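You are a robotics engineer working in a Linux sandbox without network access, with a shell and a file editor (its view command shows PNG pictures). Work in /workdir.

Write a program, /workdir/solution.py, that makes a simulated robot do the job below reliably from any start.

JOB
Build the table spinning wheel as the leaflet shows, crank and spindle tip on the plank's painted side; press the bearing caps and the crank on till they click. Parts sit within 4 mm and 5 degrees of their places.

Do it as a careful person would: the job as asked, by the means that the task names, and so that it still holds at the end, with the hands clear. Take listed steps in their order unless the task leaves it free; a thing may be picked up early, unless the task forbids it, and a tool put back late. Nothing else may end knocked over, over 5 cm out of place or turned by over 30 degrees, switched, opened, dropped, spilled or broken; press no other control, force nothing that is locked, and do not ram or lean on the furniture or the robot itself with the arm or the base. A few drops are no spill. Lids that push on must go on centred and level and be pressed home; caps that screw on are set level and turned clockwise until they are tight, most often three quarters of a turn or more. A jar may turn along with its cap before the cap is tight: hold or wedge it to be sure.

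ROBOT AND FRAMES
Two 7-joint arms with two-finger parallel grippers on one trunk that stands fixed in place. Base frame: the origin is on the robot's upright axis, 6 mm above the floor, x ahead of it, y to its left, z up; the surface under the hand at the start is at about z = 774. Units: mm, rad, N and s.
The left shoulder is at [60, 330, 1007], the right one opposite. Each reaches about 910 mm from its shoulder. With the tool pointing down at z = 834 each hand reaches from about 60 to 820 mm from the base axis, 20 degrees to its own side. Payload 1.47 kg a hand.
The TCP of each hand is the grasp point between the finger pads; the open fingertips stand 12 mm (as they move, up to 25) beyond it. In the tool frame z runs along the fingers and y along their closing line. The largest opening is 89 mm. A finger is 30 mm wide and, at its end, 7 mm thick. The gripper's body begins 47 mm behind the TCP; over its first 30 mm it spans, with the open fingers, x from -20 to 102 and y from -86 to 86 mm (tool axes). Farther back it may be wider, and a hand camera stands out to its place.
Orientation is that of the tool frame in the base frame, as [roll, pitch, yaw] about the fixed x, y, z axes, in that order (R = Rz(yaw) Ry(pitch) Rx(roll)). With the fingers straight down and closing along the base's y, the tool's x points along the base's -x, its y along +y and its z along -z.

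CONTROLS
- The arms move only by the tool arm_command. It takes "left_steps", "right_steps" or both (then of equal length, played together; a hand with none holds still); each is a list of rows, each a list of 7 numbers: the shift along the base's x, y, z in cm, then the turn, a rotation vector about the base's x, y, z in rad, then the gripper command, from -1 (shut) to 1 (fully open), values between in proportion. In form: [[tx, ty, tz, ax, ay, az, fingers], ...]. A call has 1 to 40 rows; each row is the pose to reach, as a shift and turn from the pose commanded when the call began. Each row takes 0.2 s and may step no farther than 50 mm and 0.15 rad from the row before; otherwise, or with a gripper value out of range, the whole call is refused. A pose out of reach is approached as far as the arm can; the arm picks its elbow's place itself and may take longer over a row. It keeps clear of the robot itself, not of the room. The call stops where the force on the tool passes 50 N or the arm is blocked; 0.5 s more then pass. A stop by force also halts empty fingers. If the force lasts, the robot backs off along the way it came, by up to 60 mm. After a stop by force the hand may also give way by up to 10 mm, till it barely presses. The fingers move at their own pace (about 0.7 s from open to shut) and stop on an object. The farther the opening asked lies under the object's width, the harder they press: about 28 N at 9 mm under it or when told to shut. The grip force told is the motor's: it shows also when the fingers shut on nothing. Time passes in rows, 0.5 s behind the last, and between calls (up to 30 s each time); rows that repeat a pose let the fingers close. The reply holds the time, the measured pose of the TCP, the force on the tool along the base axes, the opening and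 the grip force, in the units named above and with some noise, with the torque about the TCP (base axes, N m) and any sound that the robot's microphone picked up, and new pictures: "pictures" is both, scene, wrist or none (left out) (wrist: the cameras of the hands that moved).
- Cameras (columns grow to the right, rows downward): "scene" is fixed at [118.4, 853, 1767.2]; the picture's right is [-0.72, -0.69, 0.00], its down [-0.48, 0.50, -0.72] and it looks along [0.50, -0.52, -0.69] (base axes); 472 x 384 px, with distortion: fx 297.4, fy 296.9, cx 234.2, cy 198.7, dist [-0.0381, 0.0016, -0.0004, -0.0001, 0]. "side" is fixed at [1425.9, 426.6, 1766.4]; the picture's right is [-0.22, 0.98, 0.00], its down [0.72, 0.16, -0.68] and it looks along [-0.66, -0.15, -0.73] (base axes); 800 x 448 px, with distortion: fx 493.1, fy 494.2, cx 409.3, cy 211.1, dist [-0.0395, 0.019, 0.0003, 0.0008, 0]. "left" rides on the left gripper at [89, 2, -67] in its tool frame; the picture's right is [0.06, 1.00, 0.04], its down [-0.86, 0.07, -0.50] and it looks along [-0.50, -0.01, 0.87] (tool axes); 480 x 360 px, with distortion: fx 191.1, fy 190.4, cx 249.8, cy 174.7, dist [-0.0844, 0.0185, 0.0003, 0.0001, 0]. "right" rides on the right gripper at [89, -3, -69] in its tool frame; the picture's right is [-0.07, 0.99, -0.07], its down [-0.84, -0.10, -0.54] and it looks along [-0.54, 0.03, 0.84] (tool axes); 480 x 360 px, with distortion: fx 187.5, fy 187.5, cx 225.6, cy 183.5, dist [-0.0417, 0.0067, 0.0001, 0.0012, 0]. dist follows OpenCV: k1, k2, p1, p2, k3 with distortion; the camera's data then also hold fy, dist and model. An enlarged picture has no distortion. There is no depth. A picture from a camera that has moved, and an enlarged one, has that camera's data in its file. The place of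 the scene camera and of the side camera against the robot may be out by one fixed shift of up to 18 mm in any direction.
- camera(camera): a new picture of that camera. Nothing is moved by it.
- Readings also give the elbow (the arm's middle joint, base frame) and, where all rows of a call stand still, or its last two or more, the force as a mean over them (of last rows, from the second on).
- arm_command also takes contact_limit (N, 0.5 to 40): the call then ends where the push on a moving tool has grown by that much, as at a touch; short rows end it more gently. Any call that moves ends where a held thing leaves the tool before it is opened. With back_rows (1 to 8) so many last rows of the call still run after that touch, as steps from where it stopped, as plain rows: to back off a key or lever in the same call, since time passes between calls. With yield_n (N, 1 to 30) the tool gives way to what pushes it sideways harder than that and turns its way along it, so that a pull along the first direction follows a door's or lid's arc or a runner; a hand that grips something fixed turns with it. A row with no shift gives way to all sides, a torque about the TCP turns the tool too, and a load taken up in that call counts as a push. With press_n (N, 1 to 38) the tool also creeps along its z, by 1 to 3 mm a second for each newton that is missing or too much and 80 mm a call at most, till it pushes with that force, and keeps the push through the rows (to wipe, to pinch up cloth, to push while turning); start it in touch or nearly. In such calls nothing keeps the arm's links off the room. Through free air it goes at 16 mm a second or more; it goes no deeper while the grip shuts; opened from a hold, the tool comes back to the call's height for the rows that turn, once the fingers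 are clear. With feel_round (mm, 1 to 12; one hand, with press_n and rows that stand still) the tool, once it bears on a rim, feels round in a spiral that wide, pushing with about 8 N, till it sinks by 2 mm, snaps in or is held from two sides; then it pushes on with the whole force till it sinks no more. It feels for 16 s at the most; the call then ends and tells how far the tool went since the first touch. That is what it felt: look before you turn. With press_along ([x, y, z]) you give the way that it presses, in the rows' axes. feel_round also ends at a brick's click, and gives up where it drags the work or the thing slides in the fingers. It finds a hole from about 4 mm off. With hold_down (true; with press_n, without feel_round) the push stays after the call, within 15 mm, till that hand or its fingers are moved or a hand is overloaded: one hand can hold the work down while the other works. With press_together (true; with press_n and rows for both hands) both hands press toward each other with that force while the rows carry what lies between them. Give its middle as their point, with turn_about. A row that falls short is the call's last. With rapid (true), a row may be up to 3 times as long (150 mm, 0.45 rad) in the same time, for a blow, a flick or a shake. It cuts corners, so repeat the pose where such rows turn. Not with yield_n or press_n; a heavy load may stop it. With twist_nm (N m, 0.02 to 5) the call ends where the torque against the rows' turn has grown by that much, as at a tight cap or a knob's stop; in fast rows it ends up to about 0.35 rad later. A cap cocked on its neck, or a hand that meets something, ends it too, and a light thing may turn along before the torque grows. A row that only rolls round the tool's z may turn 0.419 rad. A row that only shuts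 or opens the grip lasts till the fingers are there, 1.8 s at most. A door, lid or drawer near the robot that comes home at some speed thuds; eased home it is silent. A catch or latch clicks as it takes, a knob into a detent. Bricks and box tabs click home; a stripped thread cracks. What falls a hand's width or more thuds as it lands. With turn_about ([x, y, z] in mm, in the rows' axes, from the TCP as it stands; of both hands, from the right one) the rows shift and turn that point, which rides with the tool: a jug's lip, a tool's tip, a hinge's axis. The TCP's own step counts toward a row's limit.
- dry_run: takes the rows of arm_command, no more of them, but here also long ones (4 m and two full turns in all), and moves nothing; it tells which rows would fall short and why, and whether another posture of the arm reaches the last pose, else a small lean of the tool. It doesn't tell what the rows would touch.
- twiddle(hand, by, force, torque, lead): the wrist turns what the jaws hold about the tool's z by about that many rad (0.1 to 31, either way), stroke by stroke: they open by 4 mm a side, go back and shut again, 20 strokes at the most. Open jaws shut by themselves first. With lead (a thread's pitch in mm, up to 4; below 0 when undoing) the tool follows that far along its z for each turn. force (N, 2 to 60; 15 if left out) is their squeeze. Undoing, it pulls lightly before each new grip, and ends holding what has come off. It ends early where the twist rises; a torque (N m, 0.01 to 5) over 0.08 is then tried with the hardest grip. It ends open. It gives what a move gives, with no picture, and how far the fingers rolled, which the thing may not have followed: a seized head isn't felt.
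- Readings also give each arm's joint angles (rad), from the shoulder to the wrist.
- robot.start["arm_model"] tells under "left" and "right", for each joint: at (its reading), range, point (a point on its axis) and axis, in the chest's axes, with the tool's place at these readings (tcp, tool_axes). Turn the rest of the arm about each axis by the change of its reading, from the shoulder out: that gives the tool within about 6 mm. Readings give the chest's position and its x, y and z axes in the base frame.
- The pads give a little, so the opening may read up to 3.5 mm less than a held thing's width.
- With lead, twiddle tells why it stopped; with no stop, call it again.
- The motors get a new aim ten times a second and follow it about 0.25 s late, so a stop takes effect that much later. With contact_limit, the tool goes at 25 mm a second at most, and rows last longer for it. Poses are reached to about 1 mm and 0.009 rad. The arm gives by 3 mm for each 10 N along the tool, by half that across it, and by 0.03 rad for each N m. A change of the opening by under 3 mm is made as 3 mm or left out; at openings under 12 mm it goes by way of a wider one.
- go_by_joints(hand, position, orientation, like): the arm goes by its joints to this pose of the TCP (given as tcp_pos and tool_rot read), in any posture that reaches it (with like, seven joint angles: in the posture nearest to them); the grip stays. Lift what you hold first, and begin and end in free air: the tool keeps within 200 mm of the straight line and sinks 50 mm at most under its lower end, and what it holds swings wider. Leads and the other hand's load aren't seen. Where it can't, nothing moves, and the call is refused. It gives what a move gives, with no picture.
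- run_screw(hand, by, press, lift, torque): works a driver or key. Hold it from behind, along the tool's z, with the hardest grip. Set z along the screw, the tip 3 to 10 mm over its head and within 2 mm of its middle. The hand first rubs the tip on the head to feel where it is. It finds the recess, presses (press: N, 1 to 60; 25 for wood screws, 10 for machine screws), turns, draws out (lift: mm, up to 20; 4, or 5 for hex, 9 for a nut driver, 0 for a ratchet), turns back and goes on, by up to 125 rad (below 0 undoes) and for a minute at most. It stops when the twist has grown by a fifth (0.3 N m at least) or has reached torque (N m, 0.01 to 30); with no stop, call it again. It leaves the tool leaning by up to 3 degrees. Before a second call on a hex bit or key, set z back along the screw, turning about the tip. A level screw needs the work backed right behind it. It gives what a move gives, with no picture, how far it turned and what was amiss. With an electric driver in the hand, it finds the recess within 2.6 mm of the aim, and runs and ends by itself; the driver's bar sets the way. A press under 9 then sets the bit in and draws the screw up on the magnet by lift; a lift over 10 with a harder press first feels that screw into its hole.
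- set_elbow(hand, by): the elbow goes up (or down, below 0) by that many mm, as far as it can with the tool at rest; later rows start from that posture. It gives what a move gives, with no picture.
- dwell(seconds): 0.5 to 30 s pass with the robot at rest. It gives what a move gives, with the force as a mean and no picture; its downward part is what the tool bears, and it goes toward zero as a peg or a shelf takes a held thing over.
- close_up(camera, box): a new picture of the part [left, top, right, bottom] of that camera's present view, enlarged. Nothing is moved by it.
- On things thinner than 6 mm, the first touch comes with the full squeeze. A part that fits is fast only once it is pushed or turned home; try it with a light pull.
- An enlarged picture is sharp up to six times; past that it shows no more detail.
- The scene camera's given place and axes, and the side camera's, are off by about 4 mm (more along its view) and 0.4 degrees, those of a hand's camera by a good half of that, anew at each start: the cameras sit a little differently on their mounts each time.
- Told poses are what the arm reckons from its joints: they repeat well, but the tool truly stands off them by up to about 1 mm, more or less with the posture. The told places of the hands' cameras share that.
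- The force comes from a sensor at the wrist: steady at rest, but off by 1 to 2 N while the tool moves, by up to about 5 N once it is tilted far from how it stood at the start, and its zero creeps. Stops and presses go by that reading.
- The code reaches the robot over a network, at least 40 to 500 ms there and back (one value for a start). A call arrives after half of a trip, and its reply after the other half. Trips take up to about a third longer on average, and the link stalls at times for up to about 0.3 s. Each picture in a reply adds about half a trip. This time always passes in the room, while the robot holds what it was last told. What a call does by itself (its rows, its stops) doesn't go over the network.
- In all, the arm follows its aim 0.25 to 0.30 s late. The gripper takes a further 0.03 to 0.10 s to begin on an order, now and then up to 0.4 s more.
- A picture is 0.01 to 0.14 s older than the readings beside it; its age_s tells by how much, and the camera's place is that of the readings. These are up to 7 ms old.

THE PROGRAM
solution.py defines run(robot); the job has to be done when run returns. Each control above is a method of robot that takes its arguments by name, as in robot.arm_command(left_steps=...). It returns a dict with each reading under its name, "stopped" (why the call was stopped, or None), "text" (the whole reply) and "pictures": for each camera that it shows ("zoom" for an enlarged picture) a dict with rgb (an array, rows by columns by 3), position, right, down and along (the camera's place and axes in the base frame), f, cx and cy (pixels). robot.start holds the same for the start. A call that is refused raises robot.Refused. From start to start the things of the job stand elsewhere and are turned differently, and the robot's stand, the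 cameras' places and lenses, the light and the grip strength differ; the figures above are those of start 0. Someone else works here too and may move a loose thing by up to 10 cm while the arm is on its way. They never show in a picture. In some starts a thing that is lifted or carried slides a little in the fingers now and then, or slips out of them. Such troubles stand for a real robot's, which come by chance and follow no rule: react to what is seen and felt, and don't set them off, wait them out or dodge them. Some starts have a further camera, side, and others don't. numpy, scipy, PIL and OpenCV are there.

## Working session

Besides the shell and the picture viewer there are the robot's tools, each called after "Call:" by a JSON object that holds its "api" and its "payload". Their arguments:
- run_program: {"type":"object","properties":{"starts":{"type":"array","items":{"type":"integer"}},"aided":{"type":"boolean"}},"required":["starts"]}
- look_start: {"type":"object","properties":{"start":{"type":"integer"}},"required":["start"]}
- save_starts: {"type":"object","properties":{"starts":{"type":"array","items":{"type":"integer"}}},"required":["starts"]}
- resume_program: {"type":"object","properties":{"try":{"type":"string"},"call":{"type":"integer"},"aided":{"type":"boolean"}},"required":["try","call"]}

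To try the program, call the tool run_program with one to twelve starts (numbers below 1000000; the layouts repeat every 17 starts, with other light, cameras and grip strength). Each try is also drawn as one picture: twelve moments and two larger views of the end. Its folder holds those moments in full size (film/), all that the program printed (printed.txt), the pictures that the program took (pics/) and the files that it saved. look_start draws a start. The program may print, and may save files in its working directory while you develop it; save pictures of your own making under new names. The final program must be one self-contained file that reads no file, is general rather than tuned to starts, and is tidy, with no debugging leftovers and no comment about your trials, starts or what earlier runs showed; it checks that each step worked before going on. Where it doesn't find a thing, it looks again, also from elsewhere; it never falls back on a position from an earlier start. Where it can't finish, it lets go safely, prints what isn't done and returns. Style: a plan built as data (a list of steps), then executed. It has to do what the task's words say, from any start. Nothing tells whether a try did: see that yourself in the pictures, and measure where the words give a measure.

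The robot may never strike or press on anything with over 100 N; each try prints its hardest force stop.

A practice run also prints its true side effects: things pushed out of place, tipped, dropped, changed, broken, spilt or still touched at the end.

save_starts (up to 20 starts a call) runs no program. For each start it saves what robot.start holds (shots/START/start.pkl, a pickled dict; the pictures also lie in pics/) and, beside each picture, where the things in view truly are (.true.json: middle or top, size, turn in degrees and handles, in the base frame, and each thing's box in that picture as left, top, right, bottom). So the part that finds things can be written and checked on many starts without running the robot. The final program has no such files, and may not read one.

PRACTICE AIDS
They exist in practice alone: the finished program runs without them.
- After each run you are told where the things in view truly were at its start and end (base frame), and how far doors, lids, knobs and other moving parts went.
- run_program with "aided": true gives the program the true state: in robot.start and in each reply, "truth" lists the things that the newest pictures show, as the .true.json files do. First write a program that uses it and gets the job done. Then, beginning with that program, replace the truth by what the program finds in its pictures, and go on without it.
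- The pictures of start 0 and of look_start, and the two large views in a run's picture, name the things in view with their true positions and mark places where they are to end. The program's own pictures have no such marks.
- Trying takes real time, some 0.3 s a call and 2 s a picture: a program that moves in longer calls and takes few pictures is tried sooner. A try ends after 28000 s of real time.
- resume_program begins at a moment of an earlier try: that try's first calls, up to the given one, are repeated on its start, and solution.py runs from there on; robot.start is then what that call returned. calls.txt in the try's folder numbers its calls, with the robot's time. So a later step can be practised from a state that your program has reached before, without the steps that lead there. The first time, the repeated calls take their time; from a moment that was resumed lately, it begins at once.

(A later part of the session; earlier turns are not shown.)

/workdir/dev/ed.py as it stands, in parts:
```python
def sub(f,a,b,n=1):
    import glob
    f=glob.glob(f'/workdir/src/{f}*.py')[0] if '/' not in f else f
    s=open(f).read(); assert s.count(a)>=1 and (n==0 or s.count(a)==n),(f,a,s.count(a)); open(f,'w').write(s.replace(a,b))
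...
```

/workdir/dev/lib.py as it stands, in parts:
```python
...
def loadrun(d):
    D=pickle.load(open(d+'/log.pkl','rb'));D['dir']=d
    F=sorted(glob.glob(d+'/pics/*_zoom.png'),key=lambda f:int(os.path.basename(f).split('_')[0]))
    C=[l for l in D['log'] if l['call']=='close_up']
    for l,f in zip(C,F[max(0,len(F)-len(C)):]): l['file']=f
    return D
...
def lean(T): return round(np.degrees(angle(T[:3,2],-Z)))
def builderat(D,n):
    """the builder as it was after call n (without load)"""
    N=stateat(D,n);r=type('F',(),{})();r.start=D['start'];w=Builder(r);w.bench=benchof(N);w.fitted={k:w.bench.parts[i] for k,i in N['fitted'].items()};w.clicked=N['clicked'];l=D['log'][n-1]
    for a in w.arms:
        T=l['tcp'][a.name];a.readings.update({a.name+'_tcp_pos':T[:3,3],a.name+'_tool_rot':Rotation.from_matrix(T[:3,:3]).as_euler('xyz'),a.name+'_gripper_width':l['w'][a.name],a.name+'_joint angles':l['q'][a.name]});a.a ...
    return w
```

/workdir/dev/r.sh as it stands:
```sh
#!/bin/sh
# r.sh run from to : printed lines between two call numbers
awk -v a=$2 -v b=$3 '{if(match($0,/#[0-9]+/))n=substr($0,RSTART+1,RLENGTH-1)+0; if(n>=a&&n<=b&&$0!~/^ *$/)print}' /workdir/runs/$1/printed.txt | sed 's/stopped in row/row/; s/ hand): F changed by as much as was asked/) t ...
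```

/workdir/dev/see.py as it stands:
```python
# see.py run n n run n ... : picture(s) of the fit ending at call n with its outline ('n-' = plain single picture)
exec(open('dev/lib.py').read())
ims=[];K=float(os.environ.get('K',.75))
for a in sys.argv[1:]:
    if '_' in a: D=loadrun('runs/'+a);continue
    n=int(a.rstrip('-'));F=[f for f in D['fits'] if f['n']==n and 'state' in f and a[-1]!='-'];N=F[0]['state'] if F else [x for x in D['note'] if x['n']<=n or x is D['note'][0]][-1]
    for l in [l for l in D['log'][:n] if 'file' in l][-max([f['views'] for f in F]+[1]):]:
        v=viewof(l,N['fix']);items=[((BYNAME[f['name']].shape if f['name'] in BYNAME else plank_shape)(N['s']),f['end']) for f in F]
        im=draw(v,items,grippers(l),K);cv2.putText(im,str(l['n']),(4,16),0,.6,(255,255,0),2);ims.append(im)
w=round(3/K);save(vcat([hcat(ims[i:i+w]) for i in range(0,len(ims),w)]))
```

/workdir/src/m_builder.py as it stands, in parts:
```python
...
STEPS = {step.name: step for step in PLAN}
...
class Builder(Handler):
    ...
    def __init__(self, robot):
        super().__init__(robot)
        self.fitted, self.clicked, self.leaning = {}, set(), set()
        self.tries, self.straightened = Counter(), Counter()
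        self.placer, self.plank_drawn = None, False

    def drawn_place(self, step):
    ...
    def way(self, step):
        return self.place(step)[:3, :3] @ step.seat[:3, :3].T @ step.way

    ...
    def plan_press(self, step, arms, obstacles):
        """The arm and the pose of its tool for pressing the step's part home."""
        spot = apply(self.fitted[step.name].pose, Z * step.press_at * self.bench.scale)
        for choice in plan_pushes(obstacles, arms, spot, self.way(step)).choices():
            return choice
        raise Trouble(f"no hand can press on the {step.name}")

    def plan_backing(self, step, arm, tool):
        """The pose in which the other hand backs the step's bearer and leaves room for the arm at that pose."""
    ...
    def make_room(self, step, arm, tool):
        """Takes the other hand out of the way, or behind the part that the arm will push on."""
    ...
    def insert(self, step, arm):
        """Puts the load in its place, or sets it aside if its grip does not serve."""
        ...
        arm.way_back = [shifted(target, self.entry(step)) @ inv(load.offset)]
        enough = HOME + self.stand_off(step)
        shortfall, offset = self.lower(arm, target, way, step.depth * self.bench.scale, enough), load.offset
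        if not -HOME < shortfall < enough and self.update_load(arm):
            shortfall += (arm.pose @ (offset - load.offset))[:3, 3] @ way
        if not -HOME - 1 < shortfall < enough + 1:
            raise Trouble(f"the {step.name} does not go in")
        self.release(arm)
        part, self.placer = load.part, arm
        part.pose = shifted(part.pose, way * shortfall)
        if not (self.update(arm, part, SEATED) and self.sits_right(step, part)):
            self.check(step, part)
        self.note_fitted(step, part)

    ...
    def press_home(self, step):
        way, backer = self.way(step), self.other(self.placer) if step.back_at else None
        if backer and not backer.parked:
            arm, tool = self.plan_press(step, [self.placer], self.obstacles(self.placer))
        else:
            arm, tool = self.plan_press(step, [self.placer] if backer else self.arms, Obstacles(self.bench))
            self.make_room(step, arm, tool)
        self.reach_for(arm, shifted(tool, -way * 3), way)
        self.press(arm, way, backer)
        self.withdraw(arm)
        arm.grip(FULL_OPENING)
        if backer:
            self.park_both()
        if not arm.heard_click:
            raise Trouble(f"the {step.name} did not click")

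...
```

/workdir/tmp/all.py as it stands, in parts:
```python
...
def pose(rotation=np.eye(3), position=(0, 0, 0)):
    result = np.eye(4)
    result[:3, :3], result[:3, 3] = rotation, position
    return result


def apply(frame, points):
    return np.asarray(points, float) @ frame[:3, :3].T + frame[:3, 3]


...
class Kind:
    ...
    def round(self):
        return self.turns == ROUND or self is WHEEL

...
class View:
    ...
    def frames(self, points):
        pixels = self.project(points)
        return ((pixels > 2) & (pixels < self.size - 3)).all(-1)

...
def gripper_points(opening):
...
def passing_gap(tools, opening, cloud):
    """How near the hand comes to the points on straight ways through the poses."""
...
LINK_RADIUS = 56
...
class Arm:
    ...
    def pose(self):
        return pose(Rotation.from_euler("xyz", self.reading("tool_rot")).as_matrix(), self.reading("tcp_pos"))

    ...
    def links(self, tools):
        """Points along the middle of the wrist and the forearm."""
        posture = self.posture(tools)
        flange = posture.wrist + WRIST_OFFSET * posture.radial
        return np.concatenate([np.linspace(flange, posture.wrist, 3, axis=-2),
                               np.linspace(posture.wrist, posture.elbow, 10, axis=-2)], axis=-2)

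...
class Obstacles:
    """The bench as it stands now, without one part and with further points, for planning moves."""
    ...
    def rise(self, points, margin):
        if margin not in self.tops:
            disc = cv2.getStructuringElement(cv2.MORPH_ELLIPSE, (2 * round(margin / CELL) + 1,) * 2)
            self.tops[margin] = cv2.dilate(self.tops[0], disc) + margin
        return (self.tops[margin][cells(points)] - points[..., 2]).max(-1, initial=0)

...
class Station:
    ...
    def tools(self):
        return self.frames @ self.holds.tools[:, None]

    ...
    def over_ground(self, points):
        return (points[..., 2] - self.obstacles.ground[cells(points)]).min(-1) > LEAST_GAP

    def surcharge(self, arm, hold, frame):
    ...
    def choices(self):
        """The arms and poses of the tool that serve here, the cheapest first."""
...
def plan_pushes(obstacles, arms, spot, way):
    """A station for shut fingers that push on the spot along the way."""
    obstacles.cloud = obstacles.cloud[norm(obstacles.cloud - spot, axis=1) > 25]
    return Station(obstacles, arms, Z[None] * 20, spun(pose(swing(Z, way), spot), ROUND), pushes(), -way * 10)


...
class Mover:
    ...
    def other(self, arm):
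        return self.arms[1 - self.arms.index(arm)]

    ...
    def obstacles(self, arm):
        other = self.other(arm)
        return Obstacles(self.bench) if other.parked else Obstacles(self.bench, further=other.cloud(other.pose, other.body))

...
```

```bash
cd /workdir; cat src/i_planner.py
```

```text
# ---------------------------------------------------------------------------- choosing grips

STEEPEST_LEAN = 1.35
GOOD_ENOUGH, SET_DOWN_COST, HANDOVER_COST = 4.0, 2.0, 3.0
MEETING_SPOTS = (440, 310), (500, 310)
STEP_ASIDE = 130
PAD_SPOTS = [(depth, aside, cost + 0.05 * abs(aside))  # from the pads' tip, from their middle, cost
             for depth, reach, cost in ((19, 8, 0), (12, 8, 0.1), (6, 8, 0.5), (2.8, 12.2, 2.5))
             for aside in (0, -reach, reach)]
PEG_OPENING, LONGEST_DRAG = 24, 45
Holds = namedtuple("Holds", "tools openings costs")
Leg = namedtuple("Leg", "arm hold opening start end")
Carry = namedtuple("Carry", "cost legs")


@lru_cache(None)
def all_holds(kind, scale):
    """Every pose of the tool on a part of this kind, with the opening to come with and a cost."""
    rows, cloud = [], thinned(kind.shape(scale).cloud, 800)
    for grip in kind.grips:
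        width = grip.width * scale
        for flip, turn, (depth, aside, unsure) in itertools.product((1, -1), np.arange(24) * PI / 12, PAD_SPOTS):
            y = grip.closing * flip
            z = rot(grip.closing * turn) @ (X if grip.closing[2] else Z)
            rotation = np.column_stack([np.cross(y, z), y, z])
            tool = pose(rotation, grip.point * scale - rotation @ [aside, 0, fingertip(width) - depth])
            if gripper_gap(tool, width + 4, cloud) > 0:
                hidden = gripper_shape(round(width + 4)).hides(apply(inv(tool), cloud[:80]), USUAL_EYE, 0).mean()
                rows.append((tool, round(width + 2 * kind.play), grip.cost + unsure + 3 * hidden))
    return Holds(*map(np.array, zip(*rows)))


def pushes():
    """Poses of the tool in which the shut fingers push along z on the origin: end on, side on or with an edge."""
    rows = []
    for k in range(-6, 7):
        rotation = rot(Y * k * PI / 12)
        touching = [-15 * np.sign(k), 0, fingertip(0) - 8 * (abs(k) == 6)]
        rows.append((pose(rotation, -rotation @ touching), 0, 0 if k % 6 == 0 else 0.6 + abs(np.sin(k * PI / 6))))
    return Holds(*map(np.array, zip(*rows)))


def drawn_back(tool):
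    return shifted(tool, -45 * tool[:3, 2])


def outside(tool):
    """The pose from which the open fingers can rise: drawn back if one of them lies under the other."""
    return drawn_back(tool) if abs(tool[2, 1]) > 0.17 else tool


class Station:
    """Equivalent poses of a part, and what it costs each arm to take it or leave it there with each hold.

    The costs are lower bounds till confirm has looked for collisions.
    """

    def __init__(self, obstacles, arms, cloud, frames, holds, entry=0 * Z):
        self.obstacles, self.arms, self.cloud, self.frames, self.holds, self.entry = obstacles, arms, cloud, frames, holds, entry
        tools = self.tools()
        lean = angle(tools[..., :3, 2], -Z)
        usable = lean < STEEPEST_LEAN
        for opening in np.unique(holds.openings):
            chosen = usable & (holds.openings == opening)[:, None]
            corners = carried(tools[chosen], np.vstack([grid(*box) for box in gripper_boxes(opening)]))
            usable[chosen] = self.over_ground(corners)
        tools = tools[usable]
        lever = norm((tools[:, :3, 3] - apply(frames[0], cloud.mean(0)))[:, :2], axis=1)
        leaning = 0.8 * lean[usable] ** 2 + 2 * np.maximum(lean[usable] - 1, 0)
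        self.costs = np.full((len(arms), *lean.shape), np.inf, np.float32)
        for costs, arm in zip(self.costs, arms):
            strain = np.maximum(arm.strain(tools), arm.strain(shifted(tools, entry), 1) if entry.any() else 0)
            costs[usable] = strain + leaning + abs(tools[:, 2, 1]) + 0.01 * lever
        self.costs += holds.costs[:, None] / 2
        self.confirmed = np.zeros(self.costs.shape, bool)

    def tools(self):
        return self.frames @ self.holds.tools[:, None]

    @cached_property
    def least(self):
        return self.costs.min(2)

    def over_ground(self, points):
        return (points[..., 2] - self.obstacles.ground[cells(points)]).min(-1) > LEAST_GAP

    def surcharge(self, arm, hold, frame):
        obstacles, tool, opening = self.obstacles, frame @ self.holds.tools[hold], self.holds.openings[hold]
        own, hand = apply(frame, self.cloud), gripper_points(opening)
        if (not self.over_ground(apply(tool, hand)) or obstacles.rise(arm.links(tool), LINK_RADIUS)
                or passing_gap([tool], opening, obstacles.cloud) < LEAST_GAP):
            return np.inf
        free, entered = outside(tool), shifted(tool, self.entry)
        if passing_gap([tool, free, shifted(free, Z * (np.ptp(own[:, 2]) + 12))], opening, own) < LEAST_GAP:
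            return np.inf
        body = np.vstack([hand, apply(inv(tool), thinned(own, 1500))])
        ways = [[tool, turn_off, obstacles.lifted(arm, turn_off, 16, body)] for turn_off in (entered, free)]
        gap = min(passing_gap(way, opening, obstacles.cloud) for way in ways)
        if gap < LEAST_GAP:
            return np.inf
        hidden = obstacles.hidden_share(own, (tool @ arm.mount)[:3, 3]) if opening else 0
        overhead = max(arm.strain(way[2], 1) for way in ways)
        return 3 / gap - 0.15 + 1.5 * hidden + max(overhead - arm.strain(tool), 0)

    def confirm(self, hand, hold):
        """Whether the least cost of this hand and hold was final; it comes nearer to being so."""
        turn = self.costs[hand, hold].argmin()
        if self.confirmed[hand, hold, turn]:
            return True
        self.confirmed[hand, hold, turn] = True
        self.charge(hand, hold, self.surcharge(self.arms[hand], hold, self.frames[turn]))
        return False

    def charge(self, hand, hold, more):
        self.costs[hand, hold, self.costs[hand, hold].argmin()] += more
        self.least[hand, hold] = self.costs[hand, hold].min()

    def frame(self, hand, hold):
        return self.frames[self.costs[hand, hold].argmin()]

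    def leg(self, hand, hold, start, end):
        return Leg(self.arms[hand], self.holds.tools[hold], self.holds.openings[hold], start, end)

    def choices(self):
        """The arms and poses of the tool that serve here, the cheapest first."""
        while self.least.min() < np.inf:
            hand, hold = np.unravel_index(self.least.argmin(), self.least.shape)
            if self.confirm(hand, hold):
                yield self.arms[hand], self.frame(hand, hold) @ self.holds.tools[hold]
                self.charge(hand, hold, np.inf)


def in_one_hand(start, end, limit):
    """The cheapest way under the limit to carry a part between two stations with one grip, or None."""
    while True:
        costs = start.least + end.least
        hand, hold = np.unravel_index(costs.argmin(), costs.shape)
        if not costs[hand, hold] < limit:
            return None
        if end.confirm(hand, hold) and start.confirm(hand, hold):
            return Carry(costs[hand, hold], [end.leg(hand, hold, start.frame(hand, hold), end.frame(hand, hold))])


def parting(arm, tool):
    """The poses by which a hand leaves a handover."""
    return [tool, drawn_back(tool), shifted(drawn_back(tool), Y * arm.side * STEP_ASIDE)]


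def hands_pass(frame, legs, gap):
    """Whether each of two hands can come to the part and leave it while the other holds it."""
    return all(passing_gap(parting(one.arm, frame @ one.hold), one.opening,
                           apply(frame @ other.hold, gripper_points(other.opening))) > gap
               for one, other in (legs, legs[::-1]))


def meeting(table, legs):
    """The pose of a part in which two hands come to it from their own sides, or None."""
    down = unit(sum(leg.hold[:3, 2] for leg in legs))
    across = unit(sum(-leg.arm.side * leg.hold[:3, 2] for leg in legs))
    between_hands = pose(np.column_stack([np.cross(down, across), across, -down]), sum(leg.hold[:3, 3] for leg in legs) / 2)
    frames = np.array([pose(rot(Y * pitch), (x, 0, table + height)) @ inv(between_hands)
                       for pitch in (0, -0.35, -0.7) for x, height in MEETING_SPOTS])
    strain = sum(leg.arm.strain(tools) for leg in legs
                 for tools in np.swapaxes([parting(leg.arm, frame @ leg.hold) for frame in frames], 0, 1))
    frame = frames[strain.argmin()]
    return frame if strain.min() < 3 and hands_pass(frame, legs, 7) else None


def from_hand_to_hand(start, end, limit):
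    """The cheapest way under the limit to carry a part between two stations with a handover, or None."""
    best = None
    for giver, taker in ((0, 1), (1, 0)):
        gives = np.flatnonzero(start.least[giver] + end.least[taker].min() + HANDOVER_COST < limit)
        takes = np.flatnonzero(end.least[taker] + start.least[giver].min() + HANDOVER_COST < limit)
        a, b = start.holds.tools[gives][:, None], end.holds.tools[takes]
        spread = angle(a[..., :3, 2], b[..., :3, 2])
        apart = norm(a @ [0, 0, 10, 1] - b @ [0, 0, 10, 1], axis=-1) + 1e-6
        pairing = np.where((abs(spread - 1.8) < 0.8) & (apart > 34), HANDOVER_COST + (spread - 1.8) ** 2 + 40 / apart, np.inf)
        pairing += (start.holds.costs[gives][:, None] + end.holds.costs[takes]) / 2
        for _ in range(min(3 * pairing.size, 3000)):
            costs = pairing + start.least[giver, gives][:, None] + end.least[taker, takes]
            i, j = np.unravel_index(costs.argmin(), costs.shape)
            if not costs[i, j] < limit:
                break
            if end.confirm(taker, takes[j]) and start.confirm(giver, gives[i]):
                give = start.leg(giver, gives[i], start.frame(giver, gives[i]), None)
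                take = end.leg(taker, takes[j], None, end.frame(taker, takes[j]))
                frame = meeting(start.obstacles.bench.table, [give, take])
                pairing[i, j] = np.inf
                if frame is not None:
                    best, limit = Carry(costs[i, j], [give._replace(end=frame), take._replace(start=frame)]), costs[i, j]
    return best


def in_any_way(start, end, limit):
    return in_one_hand(start, end, limit) or from_hand_to_hand(start, end, limit)


def free_places(obstacles, part, downs):
    """Poses in which the part can be set down on a board or on the plank."""
    bench = obstacles.bench
    holes = np.vstack([*bench.holes, apply(bench.plank.pose, SOCKETS * bench.scale)])
    holes, things = cKDTree(holes), cKDTree(obstacles.cloud)
    rests = [frame for down in downs for frame in headings(resting(part.shape, down), part.kind.turns, 12)]
    places = []
    for support in bench.supports:
        half = support.shape.corners.max(0)[:2]
        for spot in grid(*[np.linspace(30 - size, size - 30, int(size / 25) + 1) for size in half], [0]):
            for frame in (shifted(rest, spot) for rest in rests):
                points = apply(frame, thinned(part.shape.cloud, 300))
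                low = points[points[:, 2] < 25]
                if ((abs(low[:, :2]) < half - 6).all() and holes.query(apply(support.pose, low))[0].min() > 25
                        and things.query(apply(support.pose, points), distance_upper_bound=21)[0].min() > 20):
                    places.append(support.pose @ frame)
    return thinned(np.array(places), 4000 // (part.kind.turns + 15))


def tipped(part, toward, by):
    """The part's pose when it is tipped over the cheek of its cradle that faces that point."""
    axle, hub = part.pose[:3, 2], part.pose[:3, 3]
    axle = axle * np.sign(axle @ (toward - hub))
    return turned(part.pose, rot(np.cross(Z, axle) * by), hub + axle * part.kind.cradle[2])


def plan_carry(obstacles, arms, part, target, entry, placers):
    """How to carry a part toward the target, where one of the placers leaves it, and whether that ends there.

    Where no single grip serves, it goes from hand to hand, or is set down on the way to be taken anew;
    failing that, it goes to where the most grips are open.
    """
    kind, holds = part.kind, all_holds(part.kind, part.shape.scale)

    def station(frames, *more):
        return Station(obstacles, arms, part.shape.cloud, np.array(frames), holds, *more)

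    start = station([*spun(part.pose, kind.turns), *(tipped(part, 0 * X, by) for by in kind.tips)])
    start.costs[..., kind.turns:] += 14 * np.array(kind.tips)
    end = station(spun(target, kind.turns), entry)
    end.costs[[arm not in placers for arm in arms]] = np.inf
    end.costs += np.maximum(holds.costs - GOOD_ENOUGH, 0)[:, None]
    if not any(start.choices()):
        raise Hemmed(f"no hand can take the {kind.name}")
    if not any(end.choices()):
        raise OutOfReach(f"no hand can place the {kind.name}")
    direct = in_one_hand(start, end, np.inf) or Carry(np.inf, [])
    if direct.cost < GOOD_ENOUGH:
        return direct, True
    best = direct = from_hand_to_hand(start, end, direct.cost) or direct
    stops_on = lru_cache(None)(lambda k: [station(spun(frame, kind.turns))
                                          for frame in free_places(obstacles, part, kind.downs[k:k + 1])])
    for carry, k, most in ((in_one_hand, 0, 60), (in_one_hand, 1, 60), (in_any_way, 0, 8)):
        stops = [stop for stop in stops_on(k) if stop.least.min() < np.inf]
        for stop in sorted(stops, key=lambda stop: sum(min((stop.least + other.least).min(), 30) for other in (start, end)))[:most]:
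            first = carry(start, stop, best.cost - SET_DOWN_COST - end.least.min() - stop.least.min() - 0.3)
            second = first and carry(stop, end, best.cost - SET_DOWN_COST - first.cost - 0.3)
            if second:
                best = Carry(first.cost + SET_DOWN_COST + second.cost, first.legs)
        if best.legs:
            return best, best is direct
    for k in range(len(kind.downs)):
        for stop in sorted(stops_on(k), key=lambda stop: np.isinf(stop.least).sum()):
            first = in_one_hand(start, stop, np.inf)
            if first:
                return first, False
    raise Trouble(f"no grips take the {kind.name} to its place")


def plan_hold(obstacles, arms, part):
    """How to take hold of a part where it is."""
    station = Station(obstacles, arms, part.shape.cloud, spun(part.pose, part.kind.turns), all_holds(part.kind, part.shape.scale))
    carry = in_one_hand(station, station, np.inf)
    if not carry:
        raise Trouble(f"no hand can take the {part.kind.name}")
    return carry.legs[0]


def held_station(obstacles, arm, frames, entry=0 * Z):
    """A station for the arm's load, as it is held."""
    load = arm.load
    holds = Holds(inv(load.offset)[None], np.array([round(load.width + 2 * load.part.kind.play)]), np.zeros(1))
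    return Station(obstacles, [arm], load.part.shape.cloud, np.array(frames), holds, entry)


def plan_rest(obstacles, arm):
    """A pose in which the arm can set its load down as it holds it; if need be, one from which it settles."""
    part = arm.load.part
    for height, down in itertools.product((0, 6, 15), (*part.kind.downs, arm.load.offset[2, :3])):
        frames = [shifted(frame, Z * height) for place in free_places(obstacles, part, [down])
                  for frame in spun(place, part.kind.turns)]
        for _, tool in held_station(obstacles, arm, frames).choices() if frames else ():
            return tool @ arm.load.offset
    raise Trouble(f"there is no room to set the {part.kind.name} down")


def plan_drag(obstacles, arms):
    """The arm, the pose of its tool on the peg and the shift that draw the plank nearer, clear of the boards."""
    bench = obstacles.bench
    peg = bench.plank.pose @ pose(position=np.array([*PEG, 20]) * bench.scale)
    holds = Holds(pose(DOWN, Z * fingertip(8))[None], np.array([PEG_OPENING]), np.zeros(1))
    for turn in (0, 0.5, -0.5, 1, -1):
        shift = rot(Z * turn) @ X * -LONGEST_DRAG
        if not any((footprint(bench.plank.corners + shift) & footprint(board.corners)).any() for board in bench.boards):
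            for arm, tool in Station(obstacles, arms, np.zeros((1, 3)), spun(peg, ROUND), holds, shift).choices():
                return arm, tool, shift
    raise Trouble("the plank cannot be drawn nearer")


def plan_shove(bench, arms, part):
    """The arm, the pose of its shut fingers on top of a part that is hemmed in, and the shift that frees the part."""
    cloud = thinned(part.cloud, 300)
    spot = part.cloud[np.argmax(part.cloud[:, 2] - norm((part.cloud - cloud.mean(0))[:, :2], axis=1))]
    obstacles, overhead = Obstacles(bench, part), Obstacles(bench, part, part.cloud[part.cloud[:, 2] > spot[2] + 3])
    things = cKDTree(obstacles.cloud)

    def crowding(points):
        return np.mean((points[:, 2] < obstacles.ground[cells(points)] - 3) | (things.query(points)[0] < 3))

    shifts = [way * length for length in (15, 30, 50, 80) for way in circle(16)
              if all(crowding(cloud + way * gone) <= crowding(cloud) + 0.01 for gone in range(5, length + 1, 5))]
    shifts.sort(key=lambda shift: sum(crowding(cloud + shift + way * 25) for way in circle(8)) + norm(shift) / 200)
    for shift in shifts:
        freed = spun(shifted(part.pose, shift), part.kind.turns)
        if any(Station(obstacles, arms, part.shape.cloud, freed, all_holds(part.kind, part.shape.scale)).choices()):
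            for arm, tool in Station(overhead, arms, Z[None] * 20, spun(pose(DOWN, spot + Z * 3), ROUND), pushes(), shift).choices():
                return arm, tool, shift
    raise Trouble(f"the {part.kind.name} cannot be freed")


def plan_pushes(obstacles, arms, spot, way):
    """A station for shut fingers that push on the spot along the way."""
    obstacles.cloud = obstacles.cloud[norm(obstacles.cloud - spot, axis=1) > 25]
    return Station(obstacles, arms, Z[None] * 20, spun(pose(swing(Z, way), spot), ROUND), pushes(), -way * 10)
```

```bash
cd /workdir; cat src/h_bench.py; sed -n '/def stateat/,$p' dev/lib.py
```

```text
# ---------------------------------------------------------------------------- the bench and the ways over it

TABLE_HEIGHT = 774.0
CELL, MAP_CORNER, MAP_CELLS = 4.0, np.array([-100, -1100]), (350, 550)
LOW_CLUTTER, SIDE_CLUTTER, TALLEST_PART, BACK_CLUTTER = 80, 110, 220, 330
BACK_SLOPE = 1.8
ROUTE_SPANS = (0, np.inf), (0, 640), (0, 560), (0, 480), (530, 560), (600, 640), (680, 700)  # from the shoulder


@dataclass(eq=False)
class Thing:
    shape: Shape
    pose: np.ndarray
    kind: Kind = None

    @property
    def middle(self):
        return apply(self.pose, self.shape.middle)

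    @property
    def corners(self):
        return apply(self.pose, self.shape.corners)

    @property
    def cloud(self):
        return apply(self.pose, self.shape.cloud)


@dataclass
class Load:
    part: Thing
    offset: np.ndarray  # the part's pose in the tool frame
    width: float
    bias: float = None  # how much farther off than it is the camera sees it
    aim: np.ndarray = None  # the pose of the tool that was found free for putting it in
    tries: int = 0


def cells(points):
    index = np.clip(np.rint((points[..., :2] - MAP_CORNER) / CELL).astype(int), 0, np.subtract(MAP_CELLS, 1))
    return index[..., 0], index[..., 1]


def footprint(points):
    outline = cv2.convexHull(np.stack(cells(points)[::-1], 1).astype(np.int32))
    return cv2.fillConvexPoly(np.zeros(MAP_CELLS, np.uint8), outline, 1)


class Bench:
    """All that is known to stand on the table."""

    def __init__(self):
        self.table, self.scale, self.surveyed = TABLE_HEIGHT, USUAL_SCALE, False
        self.plank, self.boards, self.cradles, self.holes, self.parts = None, [], [], [], []

    @property
    def supports(self):
        return [self.plank, *self.boards] if self.plank else []

    def slide(self, support, frame):
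        """Notes that the plank or a board has gone to that pose, with all that stands on it."""
        by, area = frame @ inv(support.pose), footprint(support.corners)
        for thing in self.parts + self.cradles:
            if area[cells(thing.pose[:3, 3])]:
                thing.pose = by @ thing.pose
        self.holes = [apply(by, hole) if area[cells(hole)] else hole for hole in self.holes]
        support.pose = frame

    def levels(self):
        """A height map of the table, the plank and the boards."""
        levels = np.full(MAP_CELLS, self.table, np.float32)
        for support in self.supports:
            levels[footprint(support.corners) > 0] = support.pose[2, 3]
        return levels

    def height_of(self, part):
        """How far the part is over the level under its middle."""
        return part.corners[:, 2].min() - self.levels()[cells(part.middle)]

    def spots(self, centre, half, step):
        spots = grid(*[np.arange(-half, half, step)] * 2, [0]) + centre
        spots[:, 2] = self.levels()[cells(spots)]
        return spots

    def add(self, part):
        if -5 < self.height_of(part) < 0:
            part.pose = shifted(part.pose, -Z * self.height_of(part))
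        self.parts.append(part)

    def has_room_for(self, part):
        return not any(other.shape.contains(apply(inv(other.pose), part.cloud), 3).any() for other in self.parts)

    def ground(self, parts):
        """The levels, and round the work a bank that covers whatever else may stand there."""
        x = (MAP_CORNER[0] + CELL * np.indices(MAP_CELLS)[0]).astype(np.float32)
        if not self.surveyed:
            return self.table + np.clip(BACK_SLOPE * (x - 720), TALLEST_PART, BACK_CLUTTER)
        strays = [part.middle + circle(8) * (part.shape.radius + 40)
                  for part in parts if part.corners[:, 2].min() < self.table + 3]
        corners = np.vstack([support.corners for support in self.supports] + strays)
        work = footprint(np.vstack([corners, corners * [0, 1, 1]]))
        outside = cv2.distanceTransform(1 - work, cv2.DIST_L2, 5) * CELL
        back = min(board.corners[:, 0].max() for board in self.boards)
        bank = np.minimum(BACK_SLOPE * outside + 10 * (outside > 0),
                          np.clip(BACK_SLOPE * (x - back + 30), SIDE_CLUTTER, BACK_CLUTTER))
        return np.maximum(cv2.dilate(self.levels(), np.ones((3, 3))), self.table + bank).astype(np.float32)


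class Obstacles:
    """The bench as it stands now, without one part and with further points, for planning moves."""

    def __init__(self, bench, without=None, further=np.zeros((0, 3))):
        self.bench, self.ground = bench, bench.ground(bench.parts + [without] * bool(without))
        self.parts = [part for part in bench.parts if part is not without]
        clouds = [thing.cloud for thing in self.parts + bench.cradles]
        clouds += [support.cloud[support.shape.cloud[:, 2] > 1] for support in bench.supports]
        self.cloud = np.vstack([further, *clouds])
        self.tops = {0: np.maximum(self.ground, bench.table + LOW_CLUTTER)}
        np.maximum.at(self.tops[0], cells(self.cloud), self.cloud[:, 2])

    def rise(self, points, margin):
        if margin not in self.tops:
            disc = cv2.getStructuringElement(cv2.MORPH_ELLIPSE, (2 * round(margin / CELL) + 1,) * 2)
            self.tops[margin] = cv2.dilate(self.tops[0], disc) + margin
        return (self.tops[margin][cells(points)] - points[..., 2]).max(-1, initial=0)

    def lifted(self, arm, tools, margin, body=None):
        """The poses, raised till the hand, its load and the forearm keep that margin over everything."""
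        body = arm.body if body is None else body
        for _ in range(2):
            points = carried(tools, body)
            rise = np.multiply.outer(np.maximum(self.rise(points, margin), self.rise(arm.links(tools), LINK_RADIUS)), Z)
            lowest = np.take_along_axis(points, points[..., 2:].argmin(-2)[..., None], -2)[..., 0, :]
            tools = arm.eased(shifted(tools, rise), lowest + rise)
        return tools

    def hidden_share(self, cloud, eye, owner=None):
        points = thinned(cloud, 40)
        hidden = np.zeros(len(points), bool)
        for part in self.parts:
            if part is not owner:
                hidden |= part.shape.hides(apply(inv(part.pose), points), apply(inv(part.pose), eye), 1)
        return hidden.mean()

    def route(self, arm, goal):
        """Poses that lead from over the hand's place to over the goal, or None."""
        ends = [self.lifted(arm, end, 8) for end in (arm.pose, goal)]
        outs = [(end[:3, 3] - arm.shoulder) * [1, 1, 0] for end in ends]
        for margin, span in itertools.product((24, 12), ROUTE_SPANS):
            turns = [shifted(end, unit(out) * np.clip(norm(out), *span) - out) for end, out in zip(ends, outs)]
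            path = self.lifted(arm, arm.sweep([ends[0], *turns, ends[1]]), margin)
            z = path[:, 2, 3]
            z[:] = np.minimum(np.maximum.accumulate(z), np.maximum.accumulate(z[::-1])[::-1])
            path = arm.eased(path, path[:, :3, 3])
            if np.isfinite(arm.strain(path, leeway=1)).all():
                return [*path, ends[1]]
        return None


def stateat(D,n): return max([x for x in D['note']+[f['state'] for f in D['fits'] if 'state' in f] if x['n']<=n],key=lambda x:x['n'])
def lean(T): return round(np.degrees(angle(T[:3,2],-Z)))
def builderat(D,n):
    """the builder as it was after call n (without load)"""
    N=stateat(D,n);r=type('F',(),{})();r.start=D['start'];w=Builder(r);w.bench=benchof(N);w.fitted={k:w.bench.parts[i] for k,i in N['fitted'].items()};w.clicked=N['clicked'];l=D['log'][n-1]
    for a in w.arms:
        T=l['tcp'][a.name];a.readings.update({a.name+'_tcp_pos':T[:3,3],a.name+'_tool_rot':Rotation.from_matrix(T[:3,:3]).as_euler('xyz'),a.name+'_gripper_width':l['w'][a.name],a.name+'_joint angles':l['q'][a.name]});a.asked_opening=a.opening;a.correction=N['fix'][a.name];a.balance=N['bal'][a.name]
    return w
```

```bash
cd /workdir; cat src/j_mover.py src/l_handler.py
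```

```text
# ---------------------------------------------------------------------------- moving about

TOUCH = 5.0


class Mover:
    """Takes the hands from place to place over the bench."""

    def __init__(self, robot):
        readings = dict(robot.start)
        self.robot, self.bench = robot, Bench()
        self.arms = [Arm(robot, name, readings) for name in ("left", "right")]
        self.latest = self.arms[0]

    def other(self, arm):
        return self.arms[1 - self.arms.index(arm)]

    def viewer(self, point):
        """The arm to look at the point with; one that holds something stays over the work."""
        return min(self.arms, key=lambda arm: norm(point - arm.shoulder) - 200 * bool(arm.load))

    def obstacles(self, arm):
        other = self.other(arm)
        return Obstacles(self.bench) if other.parked else Obstacles(self.bench, further=other.cloud(other.pose, other.body))

    def withdraw(self, arm):
        """Takes the hand slowly out the way it came in, and up from among the things."""
        way_back, arm.way_back = arm.way_back, []
        if way_back:
            arm.follow(way_back, pace=12)
        above = self.obstacles(arm).lifted(arm, arm.pose, 8)
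        if above[2, 3] > arm.pose[2, 3] + 2:
            arm.follow([above], pace=14)

    def make_ready(self, arm):
        """Gives the arm the bench to itself, in a good posture."""
        self.park(self.other(arm))
        if arm.wound and not arm.load:
            self.park(arm)

    def travel(self, arm, goal):
        self.make_ready(arm)
        self.cross(arm, goal)

    def cross(self, arm, goal):
        """Goes over everything to the goal, the last stretch down by feel."""
        self.withdraw(arm)
        path = self.obstacles(arm).route(arm, goal)
        if path is None:
            raise Trouble(f"the {arm.name} hand has no free way")
        self.latest = arm
        arm.follow(path)
        self.creep(arm, goal)

    def creep(self, arm, goal):
        by = motion(arm.pose, goal)
        if norm(by[:3]) > 2 and arm.nudge(by[:3], by[3:], contact_limit=TOUCH)["stopped"]:
            if norm((goal - arm.pose)[:3, 3]) > 2:
                raise Trouble(f"the {arm.name} hand met something")
            arm.nudge(-unit(by[:3]) * 2)

    def park(self, arm):
        if not arm.parked:
            self.cross(arm, arm.rest)
            if arm.wound and not arm.load:
                with suppress(self.robot.Refused):
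                    arm.unwind()

    def park_both(self):
        for arm in (self.latest, self.other(self.latest)):
            self.park(arm)

    def go_to_see(self, arm, target, distance, preference, part=None):
        """Brings the arm's camera to the free viewpoint that costs least by preference(tools, eyes) and shows the part."""
        self.make_ready(arm)
        obstacles = Obstacles(self.bench, further=part.cloud) if part else Obstacles(self.bench)
        tools = [arm.viewpoints(target, distance * farther) for farther in (1, 1.25, 1.6)]
        costs = np.concatenate([np.full(len(ring), float(k)) for k, ring in enumerate(tools)])
        tools = np.concatenate(tools)
        eyes = (tools @ arm.mount)[:, :3, 3]
        costs += arm.strain(tools) + preference(tools, eyes)
        if part:
            near = np.argsort(costs)[:400]
            tools, costs = tools[near], costs[near] + [8 * obstacles.hidden_share(part.cloud, eye, part) for eye in eyes[near]]
        for tool in tools[np.argsort(costs)]:
            if obstacles.lifted(arm, tool, 24)[2, 3] < tool[2, 3] + 1 and obstacles.route(arm, tool):
                return self.cross(arm, tool)
        raise Trouble(f"the {arm.name} camera cannot get a view")


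# ---------------------------------------------------------------------------- handling parts

HOVER, HOME = 12, 3.5
STUCK_PULL, HARDEST_PUSH = 3.2, 40.0


class Handler(Scout):
    """Takes parts, passes them on, lets go of them and presses on them."""

    def clasp(self, part, leg, tool):
        """Brings the open fingers round the part and shuts them."""
        arm = leg.arm
        self.creep(arm, tool)
        arm.grip(0)
        if abs(arm.opening + 2 * part.kind.play - leg.opening) > 5:
            arm.grip(leg.opening)
            raise Trouble(f"the fingers missed the {part.kind.name}")
        arm.load = Load(part, inv(arm.pose) @ tool @ inv(leg.hold), arm.opening)
        arm.way_back = []

    def take_hold(self, part, leg):
        """Grips the part where it is; returns the upward force that was read with the hand empty."""
        arm, planned = leg.arm, leg.start @ leg.hold
        hold = inv(part.pose) @ planned
        arm.asked_opening = FULL_OPENING
        self.travel(arm, Obstacles(self.bench).lifted(arm, outside(planned), 12))
        if not self.update(arm, part, STANDING):
            self.lose(part)
            raise Trouble(f"the {part.kind.name} is not where it was")
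        tool = part.pose @ hold
        if norm((tool - planned)[:3, 3]) > 5 or norm(motion(planned, tool)[3:]) > 0.1:
            raise Trouble(f"the {part.kind.name} has moved")
        arm.grip(leg.opening)
        arm.settle(self.obstacles(arm).lifted(arm, outside(tool), 12))
        if outside(tool) is not tool:
            self.creep(arm, outside(tool))
            arm.way_back = [arm.pose]
        unloaded = arm.force[2]
        self.clasp(part, leg, tool)
        self.bench.parts.remove(part)
        self.update_load(arm)
        return unloaded

    def pick(self, part, leg, way_out):
        arm, unloaded = leg.arm, self.take_hold(part, leg)
        if self.bench.height_of(part) < -5:
            self.pull_out(arm, unloaded)
        elif way_out[2] < 0.5:
            self.creep(arm, shifted(arm.pose, way_out * 25))

    def pull_out(self, arm, unloaded):
        """Lifts the load out of its hole; one that sticks is rocked till it comes."""
        part, start = arm.load.part, arm.pose[2, 3]
        axes = itertools.cycle((Y, Y, Y, X))
        for _ in range(40):
            tool, frame, pull = arm.pose, arm.pose @ arm.load.offset, unloaded - arm.force[2]
            if tool[2, 3] > start + TENON + 2:
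                return
            if pull < STUCK_PULL:
                arm.nudge(Z * 5, pace=4)
            else:
                axis, foot = frame[:3, :3] @ next(axes), apply(frame, Z * 6)
                arm.command([motion(tool, turned(tool, rot(axis * 0.065 * side), foot)) for side in (1, 1, -1, -1) * 3 + (0,)])
        arm.nudge(-Z * 8, pace=2, contact_limit=STUCK_PULL)
        self.release(arm)
        raise Trouble(f"the {part.kind.name} is stuck")

    def hand_over(self, give, take):
        giver, taker, part = give.arm, take.arm, give.arm.load.part
        self.travel(giver, give.end @ inv(giver.load.offset))
        self.update_load(giver)
        part.pose = giver.pose @ giver.load.offset
        if not hands_pass(part.pose, [give._replace(hold=inv(giver.load.offset)), take], 3):
            raise Trouble(f"the {part.kind.name} has slid in the fingers")
        _, near, aside = parting(taker, part.pose @ take.hold)
        taker.asked_opening = take.opening
        self.cross(taker, aside)
        taker.way_back = [near, aside]
        taker.follow([near], pace=15)
        if not self.update(taker, part, OFFERED, least=POSSIBLE):
            raise Trouble(f"the {part.kind.name} was not seen in the {giver.name} hand")
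        self.clasp(part, take, part.pose @ take.hold)
        giver.load = None
        giver.grip(give.opening)
        giver.way_back = parting(giver, giver.pose)[1:]
        self.update_load(taker)
        self.park(giver)

    def offer(self, arm, hover):
        """Brings the load to that pose of the tool and sees how it sits, from higher up if it is hidden there."""
        obstacles, load = self.obstacles(arm), arm.load
        spots = apply(load.offset, load.part.shape.cloud)
        tools = shifted(np.tile(hover, (7, 1, 1)), np.outer(np.arange(7) * 15, Z))
        tools = arm.eased(tools, tools[:, :3, 3])
        hidden = np.array([obstacles.hidden_share(apply(tool, spots), (tool @ arm.mount)[:3, 3]) for tool in tools])
        best = np.argmin(np.maximum(hidden, 0.2) + np.isinf(arm.strain(tools, 1)))
        self.cross(arm, tools[best])
        if hidden[best] < 0.5 and not self.update_load(arm):
            raise Trouble(f"the {load.part.kind.name} was not seen in the fingers")
        self.creep(arm, hover)

    def lower(self, arm, target, way, depth, enough=HOME):
        """Slides the load to the target till it bears; returns how far it is short.

        Where it catches, it is wiggled, then tried a little to each side, first along the line of sight;
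        where it still sticks, it feels its way.
        """
        backer, unloaded = self.other(arm), self.other(arm).pose
        across = unit(np.cross((target - arm.pose @ arm.mount)[:3, 3], way))
        sides = np.array([np.cross(way, across), across, way])
        wiggle = np.pad(np.resize(circle(6) @ sides, (8 + int(depth / 2), 3)), ((2, 2), (0, 3)))

        def shortfall():
            return (target + (backer.pose - unloaded) - arm.pose @ arm.load.offset)[:3, 3] @ way

        def push(rows, **feeling):
            if depth and shortfall() > enough:
                arm.command(rows, press_n=9, press_along=way.tolist(), **feeling)

        for aside in (0 * X, *circle(4)[[0, 2, 1, 3]] @ sides * 1.7):
            arm.settle(shifted(target, aside - way * (depth + 4)) @ inv(arm.load.offset), arm.load.offset[:3, 3], way)
            arm.nudge(way * (depth + 9), pace=2.5, contact_limit=TOUCH)
            push(wiggle)
            if not depth or not max(enough, depth - 5) < shortfall() < depth + 2:
                break
        push(0 * wiggle, feel_round=3)
        push(wiggle)
        return shortfall()

    def release(self, arm):
        load, arm.load = arm.load, None
        load.part.pose = arm.pose @ load.offset
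        self.bench.parts.append(load.part)
        arm.grip(load.width + 2 * load.part.kind.play)
        tool = arm.pose
        arm.way_back = [] if outside(tool) is tool else [outside(tool)]
        self.withdraw(arm)
        arm.grip(FULL_OPENING)

    def set_down(self, arm, target):
        part = arm.load.part
        self.travel(arm, shifted(target, Z * HOVER) @ inv(arm.load.offset))
        self.update_load(arm)
        self.lower(arm, target, -Z, 0)
        self.release(arm)
        part.pose = shifted(part.pose, -Z * self.bench.height_of(part))

    def put_away(self, arm):
        """Sets the load down on a free spot, so that it can be taken anew."""
        self.withdraw(arm)
        self.update_load(arm)
        self.set_down(arm, plan_rest(Obstacles(self.bench), arm))

    def reach_for(self, arm, tool, way):
        """Brings the shut fingers along the way to that pose."""
        self.withdraw(arm)
        arm.grip(0)
        if arm.opening > 4:
            raise Trouble(f"the {arm.name} fingers do not shut")
        self.cross(arm, shifted(tool, -way * 8))
        arm.way_back = [arm.pose]
        arm.settle(tool, Z * fingertip(0), way)

    def shove(self, part):
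        """Slides a part into the open under the fingertips."""
        arm, tool, shift = plan_shove(self.bench, self.arms, part)
        self.make_ready(arm)
        self.reach_for(arm, tool, -Z)
        arm.nudge(-Z * 7, pace=1.5, contact_limit=2)
        shares = np.clip(np.arange(-3, 21) / 20, 0, 1)
        arm.command(np.outer(shares, [*shift, 0, 0, 0]), press_n=TOUCH, press_along=(-Z).tolist())
        arm.way_back, part.pose = [shifted(arm.pose, Z * 10)], shifted(part.pose, shift)

    def press(self, arm, way, backer=None):
        """Pushes ever harder along the way till a click is heard, while the backer holds against it."""
        pushes = {arm: way, backer: -way} if backer else {arm: way}
        anchors = {hand: apply(hand.pose, Z * 20) for hand in pushes}
        sent = {hand: np.zeros(3) for hand in pushes}
        unloaded = arm.force

        def play(shifts, shares):
            steps = {}
            for hand, shift in shifts.items():
                sent[hand] = sent[hand] + shift
                steps.update(hand.steps(np.outer(shares, [*shift, 0, 0, 0])))
            return arm.digest(self.robot.arm_command(**steps))

        for _ in range(30):
            drifts = {hand: apply(hand.pose, Z * 20) - anchors[hand] for hand in pushes}
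            missing = HARDEST_PUSH - (unloaded - arm.force) @ way
            if arm.heard_click or missing < 0 or abs(drifts[arm] @ way) > 12:
                break
            drifts[arm] -= way * (drifts[arm] @ way - (drifts[backer] @ way if backer else 0))
            advance = np.clip(missing / 5, 0.8, 2.5)
            advances = {arm: advance, backer: advance * (missing < HARDEST_PUSH - 2)}
            if play({hand: advances[hand] * push - 0.6 * drifts[hand] for hand, push in pushes.items()}, [1])["stopped"]:
                return
        play({hand: -shift for hand, shift in sent.items()}, np.arange(1, 9) / 8)
```

```bash
cd /workdir; export OMP_NUM_THREADS=1 OPENBLAS_NUM_THREADS=1; head -12 dev/crank.py; cat > tmp/p65.py <<'E'
import sys;sys.path.insert(0,'dev')
from lib import *
D=loadrun('runs/027_start65')
w=builderat(D,343)
step=STEPS['crank'];arm=w.arms[1]
print(w.fitted.keys(),[a.name for a in w.arms],[a.pose[:3,3] for a in w.arms],w.way(step))
spot = apply(w.fitted[step.name].pose, Z * step.press_at * w.bench.scale);print(spot)
for name,ob in (('with other',w.obstacles(arm)),('bench',Obstacles(w.bench))):
    st=plan_pushes(ob,[arm],spot,w.way(step))
    print(name,np.isfinite(st.costs).sum())
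    T=st.tools()
    for h,t in zip(*np.nonzero(np.isfinite(st.costs[0]))):
        tool=T[h,t]
        hand=gripper_points(0)
        print(h,t,round(st.costs[0,h,t],1),lean(tool),tool[:3,2],tool[:3,0],st.over_ground(apply(tool,hand)),ob.rise(arm.links(tool),LINK_RADIUS),round(passing_gap([tool],0,ob.cloud),1),st.surcharge(arm,h,st.frames[t]))
E
python3 tmp/p65.py | head -60
```

```text
import pickle,sys,re,numpy as np,glob
np.set_printoptions(precision=1,suppress=True)
for d in sorted(glob.glob('runs/02[1-5]*')):
    D=pickle.load(open(d+'/log.pkl','rb'));L=D['log'];t=open(d+'/printed.txt').read()
    for m in re.finditer(r'#(\d+) short (\S+)',t):
        e=n=int(m[1])
        if L[n-1]['tag']!='crank': continue
        while 'contact_limit' not in L[n-1]['args']: n-=1
        h,o=('left','right') if 'left_steps' in L[n-1]['args'] else ('right','left');way=np.array(L[n-1]['args'][h+'_steps'][-1][:3]);way/=np.linalg.norm(way)
        if abs(way[2])>.5: continue
        f=lambda j,a:(L[j-1]['tcp'][a]-L[n-2]['tcp'][a])[:3,3]@way
        F=lambda j,a:np.array(eval(re.search(a+r'_ft_force: (.*)',L[j-1]['text'])[1]))
dict_keys(['rear tall post', 'front tall post', 'wheel', 'rear cap', 'front cap', 'crank']) ['left', 'right'] [array([485. ,  19.1, 916.2]), array([607.3,  91.8, 963.8])] [-0.86 -0.51 -0.  ]
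[610.06  93.45 917.37]
with other 0
bench 0
```

```bash
cd /workdir; cat dev/ed.py; python3 - <<'E'
import sys;sys.path.insert(0,'dev')
from ed import *
sub('m_','''        for choice in plan_pushes(obstacles, arms, spot, self.way(step)).choices():
            return choice
''','''        for arm, tool in plan_pushes(obstacles, arms, spot, self.way(step)).choices():
            with suppress(Trouble):
                if step.back_at and self.other(arm) in arms:
                    self.plan_backing(step, arm, tool)
                return arm, tool
''')
sub('m_','''        way, backer = self.way(step), self.other(self.placer) if step.back_at else None
        if backer and not backer.parked:
            arm, tool = self.plan_press(step, [self.placer], self.obstacles(self.placer))
        else:
            arm, tool = self.plan_press(step, [self.placer] if backer else self.arms, Obstacles(self.bench))
            self.make_room(step, arm, tool)
''','''        still_backed = step.back_at and self.other(self.latest).way_back
        if still_backed:
            arm, tool = self.plan_press(step, [self.latest], self.obstacles(self.latest))
        else:
            arm, tool = self.plan_press(step, self.arms, Obstacles(self.bench))
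            self.make_room(step, arm, tool)
        way, backer = self.way(step), self.other(arm) if step.back_at else None
''')
sub('m_','''        self.placer, self.plank_drawn = None, False
''','''        self.plank_drawn = False
''')
sub('m_','''        part, self.placer = load.part, arm
''','''        part = load.part
''')
E
grep -n "placer\b" src/*.py; sh dev/r.sh 027_start66 185 340 | grep -v "see \(tall\|wheel\)\|slab" | cut -c1-200 | head -50
```

```text
def sub(f,a,b,n=1):
    import glob
    f=glob.glob(f'/workdir/src/{f}*.py')[0] if '/' not in f else f
    s=open(f).read(); assert s.count(a)>=1 and (n==0 or s.count(a)==n),(f,a,s.count(a)); open(f,'w').write(s.replace(a,b))
def between(f,a,b,new):
    """replace from the start of a up to (not including) b"""
    import glob
    f=glob.glob(f'/workdir/src/{f}*.py')[0] if '/' not in f else f
    s=open(f).read(); i=s.index(a); j=s.index(b,i+len(a)) if b else len(s); open(f,'w').write(s[:i]+new+s[j:])
 #186 see HELD bearing cap 0.82 d[-0.7 0.8 -0. ] r[-0.3 0.6 -0.3] err [1. 0.1 0.1]
 #188 CHAOS drop rear cap [660.6 -86.7 928.4]
 #189 heard: thud [-0.3, 0.4, 0.4]
Trouble: the bearing cap left the fingers
== #190 review
 #210 see bearing cap 0.25 d[ 0.4 -0.1 -2.9] r[ 1.9 3.1 -1. ] err [-62.9 113.4 133.9]
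 #214 see bearing cap 0.25 d[-0.2 0. -2.8] r[ 2.8 -6. 3.3] err [-18.4 166. 134.3]
 #214 FIND bearing cap [655.3 -92.3 915.9]
 #219 best [644.6 -74.7 797.6] [-0.1 -0. -1. ] 0.48 err [ 2.6 -2.7 -1.4]
 #223 best [642. -73.4 799.4] [-0.6 -0.2 -0.8] 0.55 err [-0. -1.4 0.4]
== #223 t=567 rear cap
 pick right lean [0, 0] open 46
 #231 see bearing cap 0.89 d[ 0.2 0.1 -0. ] r[-0. 0. 1.5] err [0.8 0.2 0.4]
 #236 see HELD bearing cap 0.85 d[-0. -0.4 0.2] r[ 0.2 0.6 -0.3] err [ 0.6 -0.2 0.3]
 #239 see HELD bearing cap 0.90 d[ 0.2 -0.1 0.2] r[-0.1 -0.5 0.1] err [ 0.8 0.1 -0. ]
 #244 row 7 (right) touch [-0.5, 0.2, 0.6]
 #244 short 0.2 w 36.4
 #248 see bearing cap 0.13 d[-0.1 0.1 -0. ] r[-0.1 0.1 -0.2] err [ 0.3 -0.4 0.3]
 #253 see bearing cap 0.82 d[-0.4 -0.2 0.1] r[-0. 0.3 -0.2] err [-0.1 -0.7 0.4]
 off rear cap [-0.2 0.2 0.1] [ 0.1 -0.3 -0.2] 
== #253 t=648 rear cap
 #268 heard: snap [-2.0, 0.1, 21.5]
 #259-269 pressed
== #272 t=681 front cap
Trouble: no hand can take the bearing cap
== #283 review
 #300 see bearing cap 0.59 d[-0.7 0.4 0. ] r[-0.1 -0.2 -1.5] err [ 0.2 -0.3 1.4]
 #305 see bearing cap 0.23 d[ 0.4 -0.5 -2.6] r[ 3.7 -6. 3.3] err [44.5 52.1 1.1]
 #305 FIND bearing cap [688.2 -54.2 800. ]
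 #310 best [643.2 -80.3 801.3] [ 0. -0.1 -1. ] 0.49 err [ 3.2 -5.3 2.3]
 #314 best [637.3 -77.2 795.9] [-0.8 -0.1 -0.6] 0.35 err [-2.7 -2.2 -3.1]
 #314 best [640.6 -74.8 798.9] [-0.4 -0.6 -0.7] 0.81 err [ 0.6 0.2 -0.1]
== #314 t=805 front cap
Trouble: the bearing cap cannot be freed
== #319 review
 #333 see bearing cap 0.60 d[-0.1 -0.4 0. ] r[-0.4 -0.2 0.5] err [ 0.2 -0.7 1.4]
== #333 t=856 front cap
Trouble: the bearing cap cannot be freed
== #338 review
```

```bash
cd /workdir; export OMP_NUM_THREADS=1 OPENBLAS_NUM_THREADS=1; rm -f tmp/a.png; python3 dev/see.py 027_start66 310 314- | tail -3
```

```text
(no output)
```

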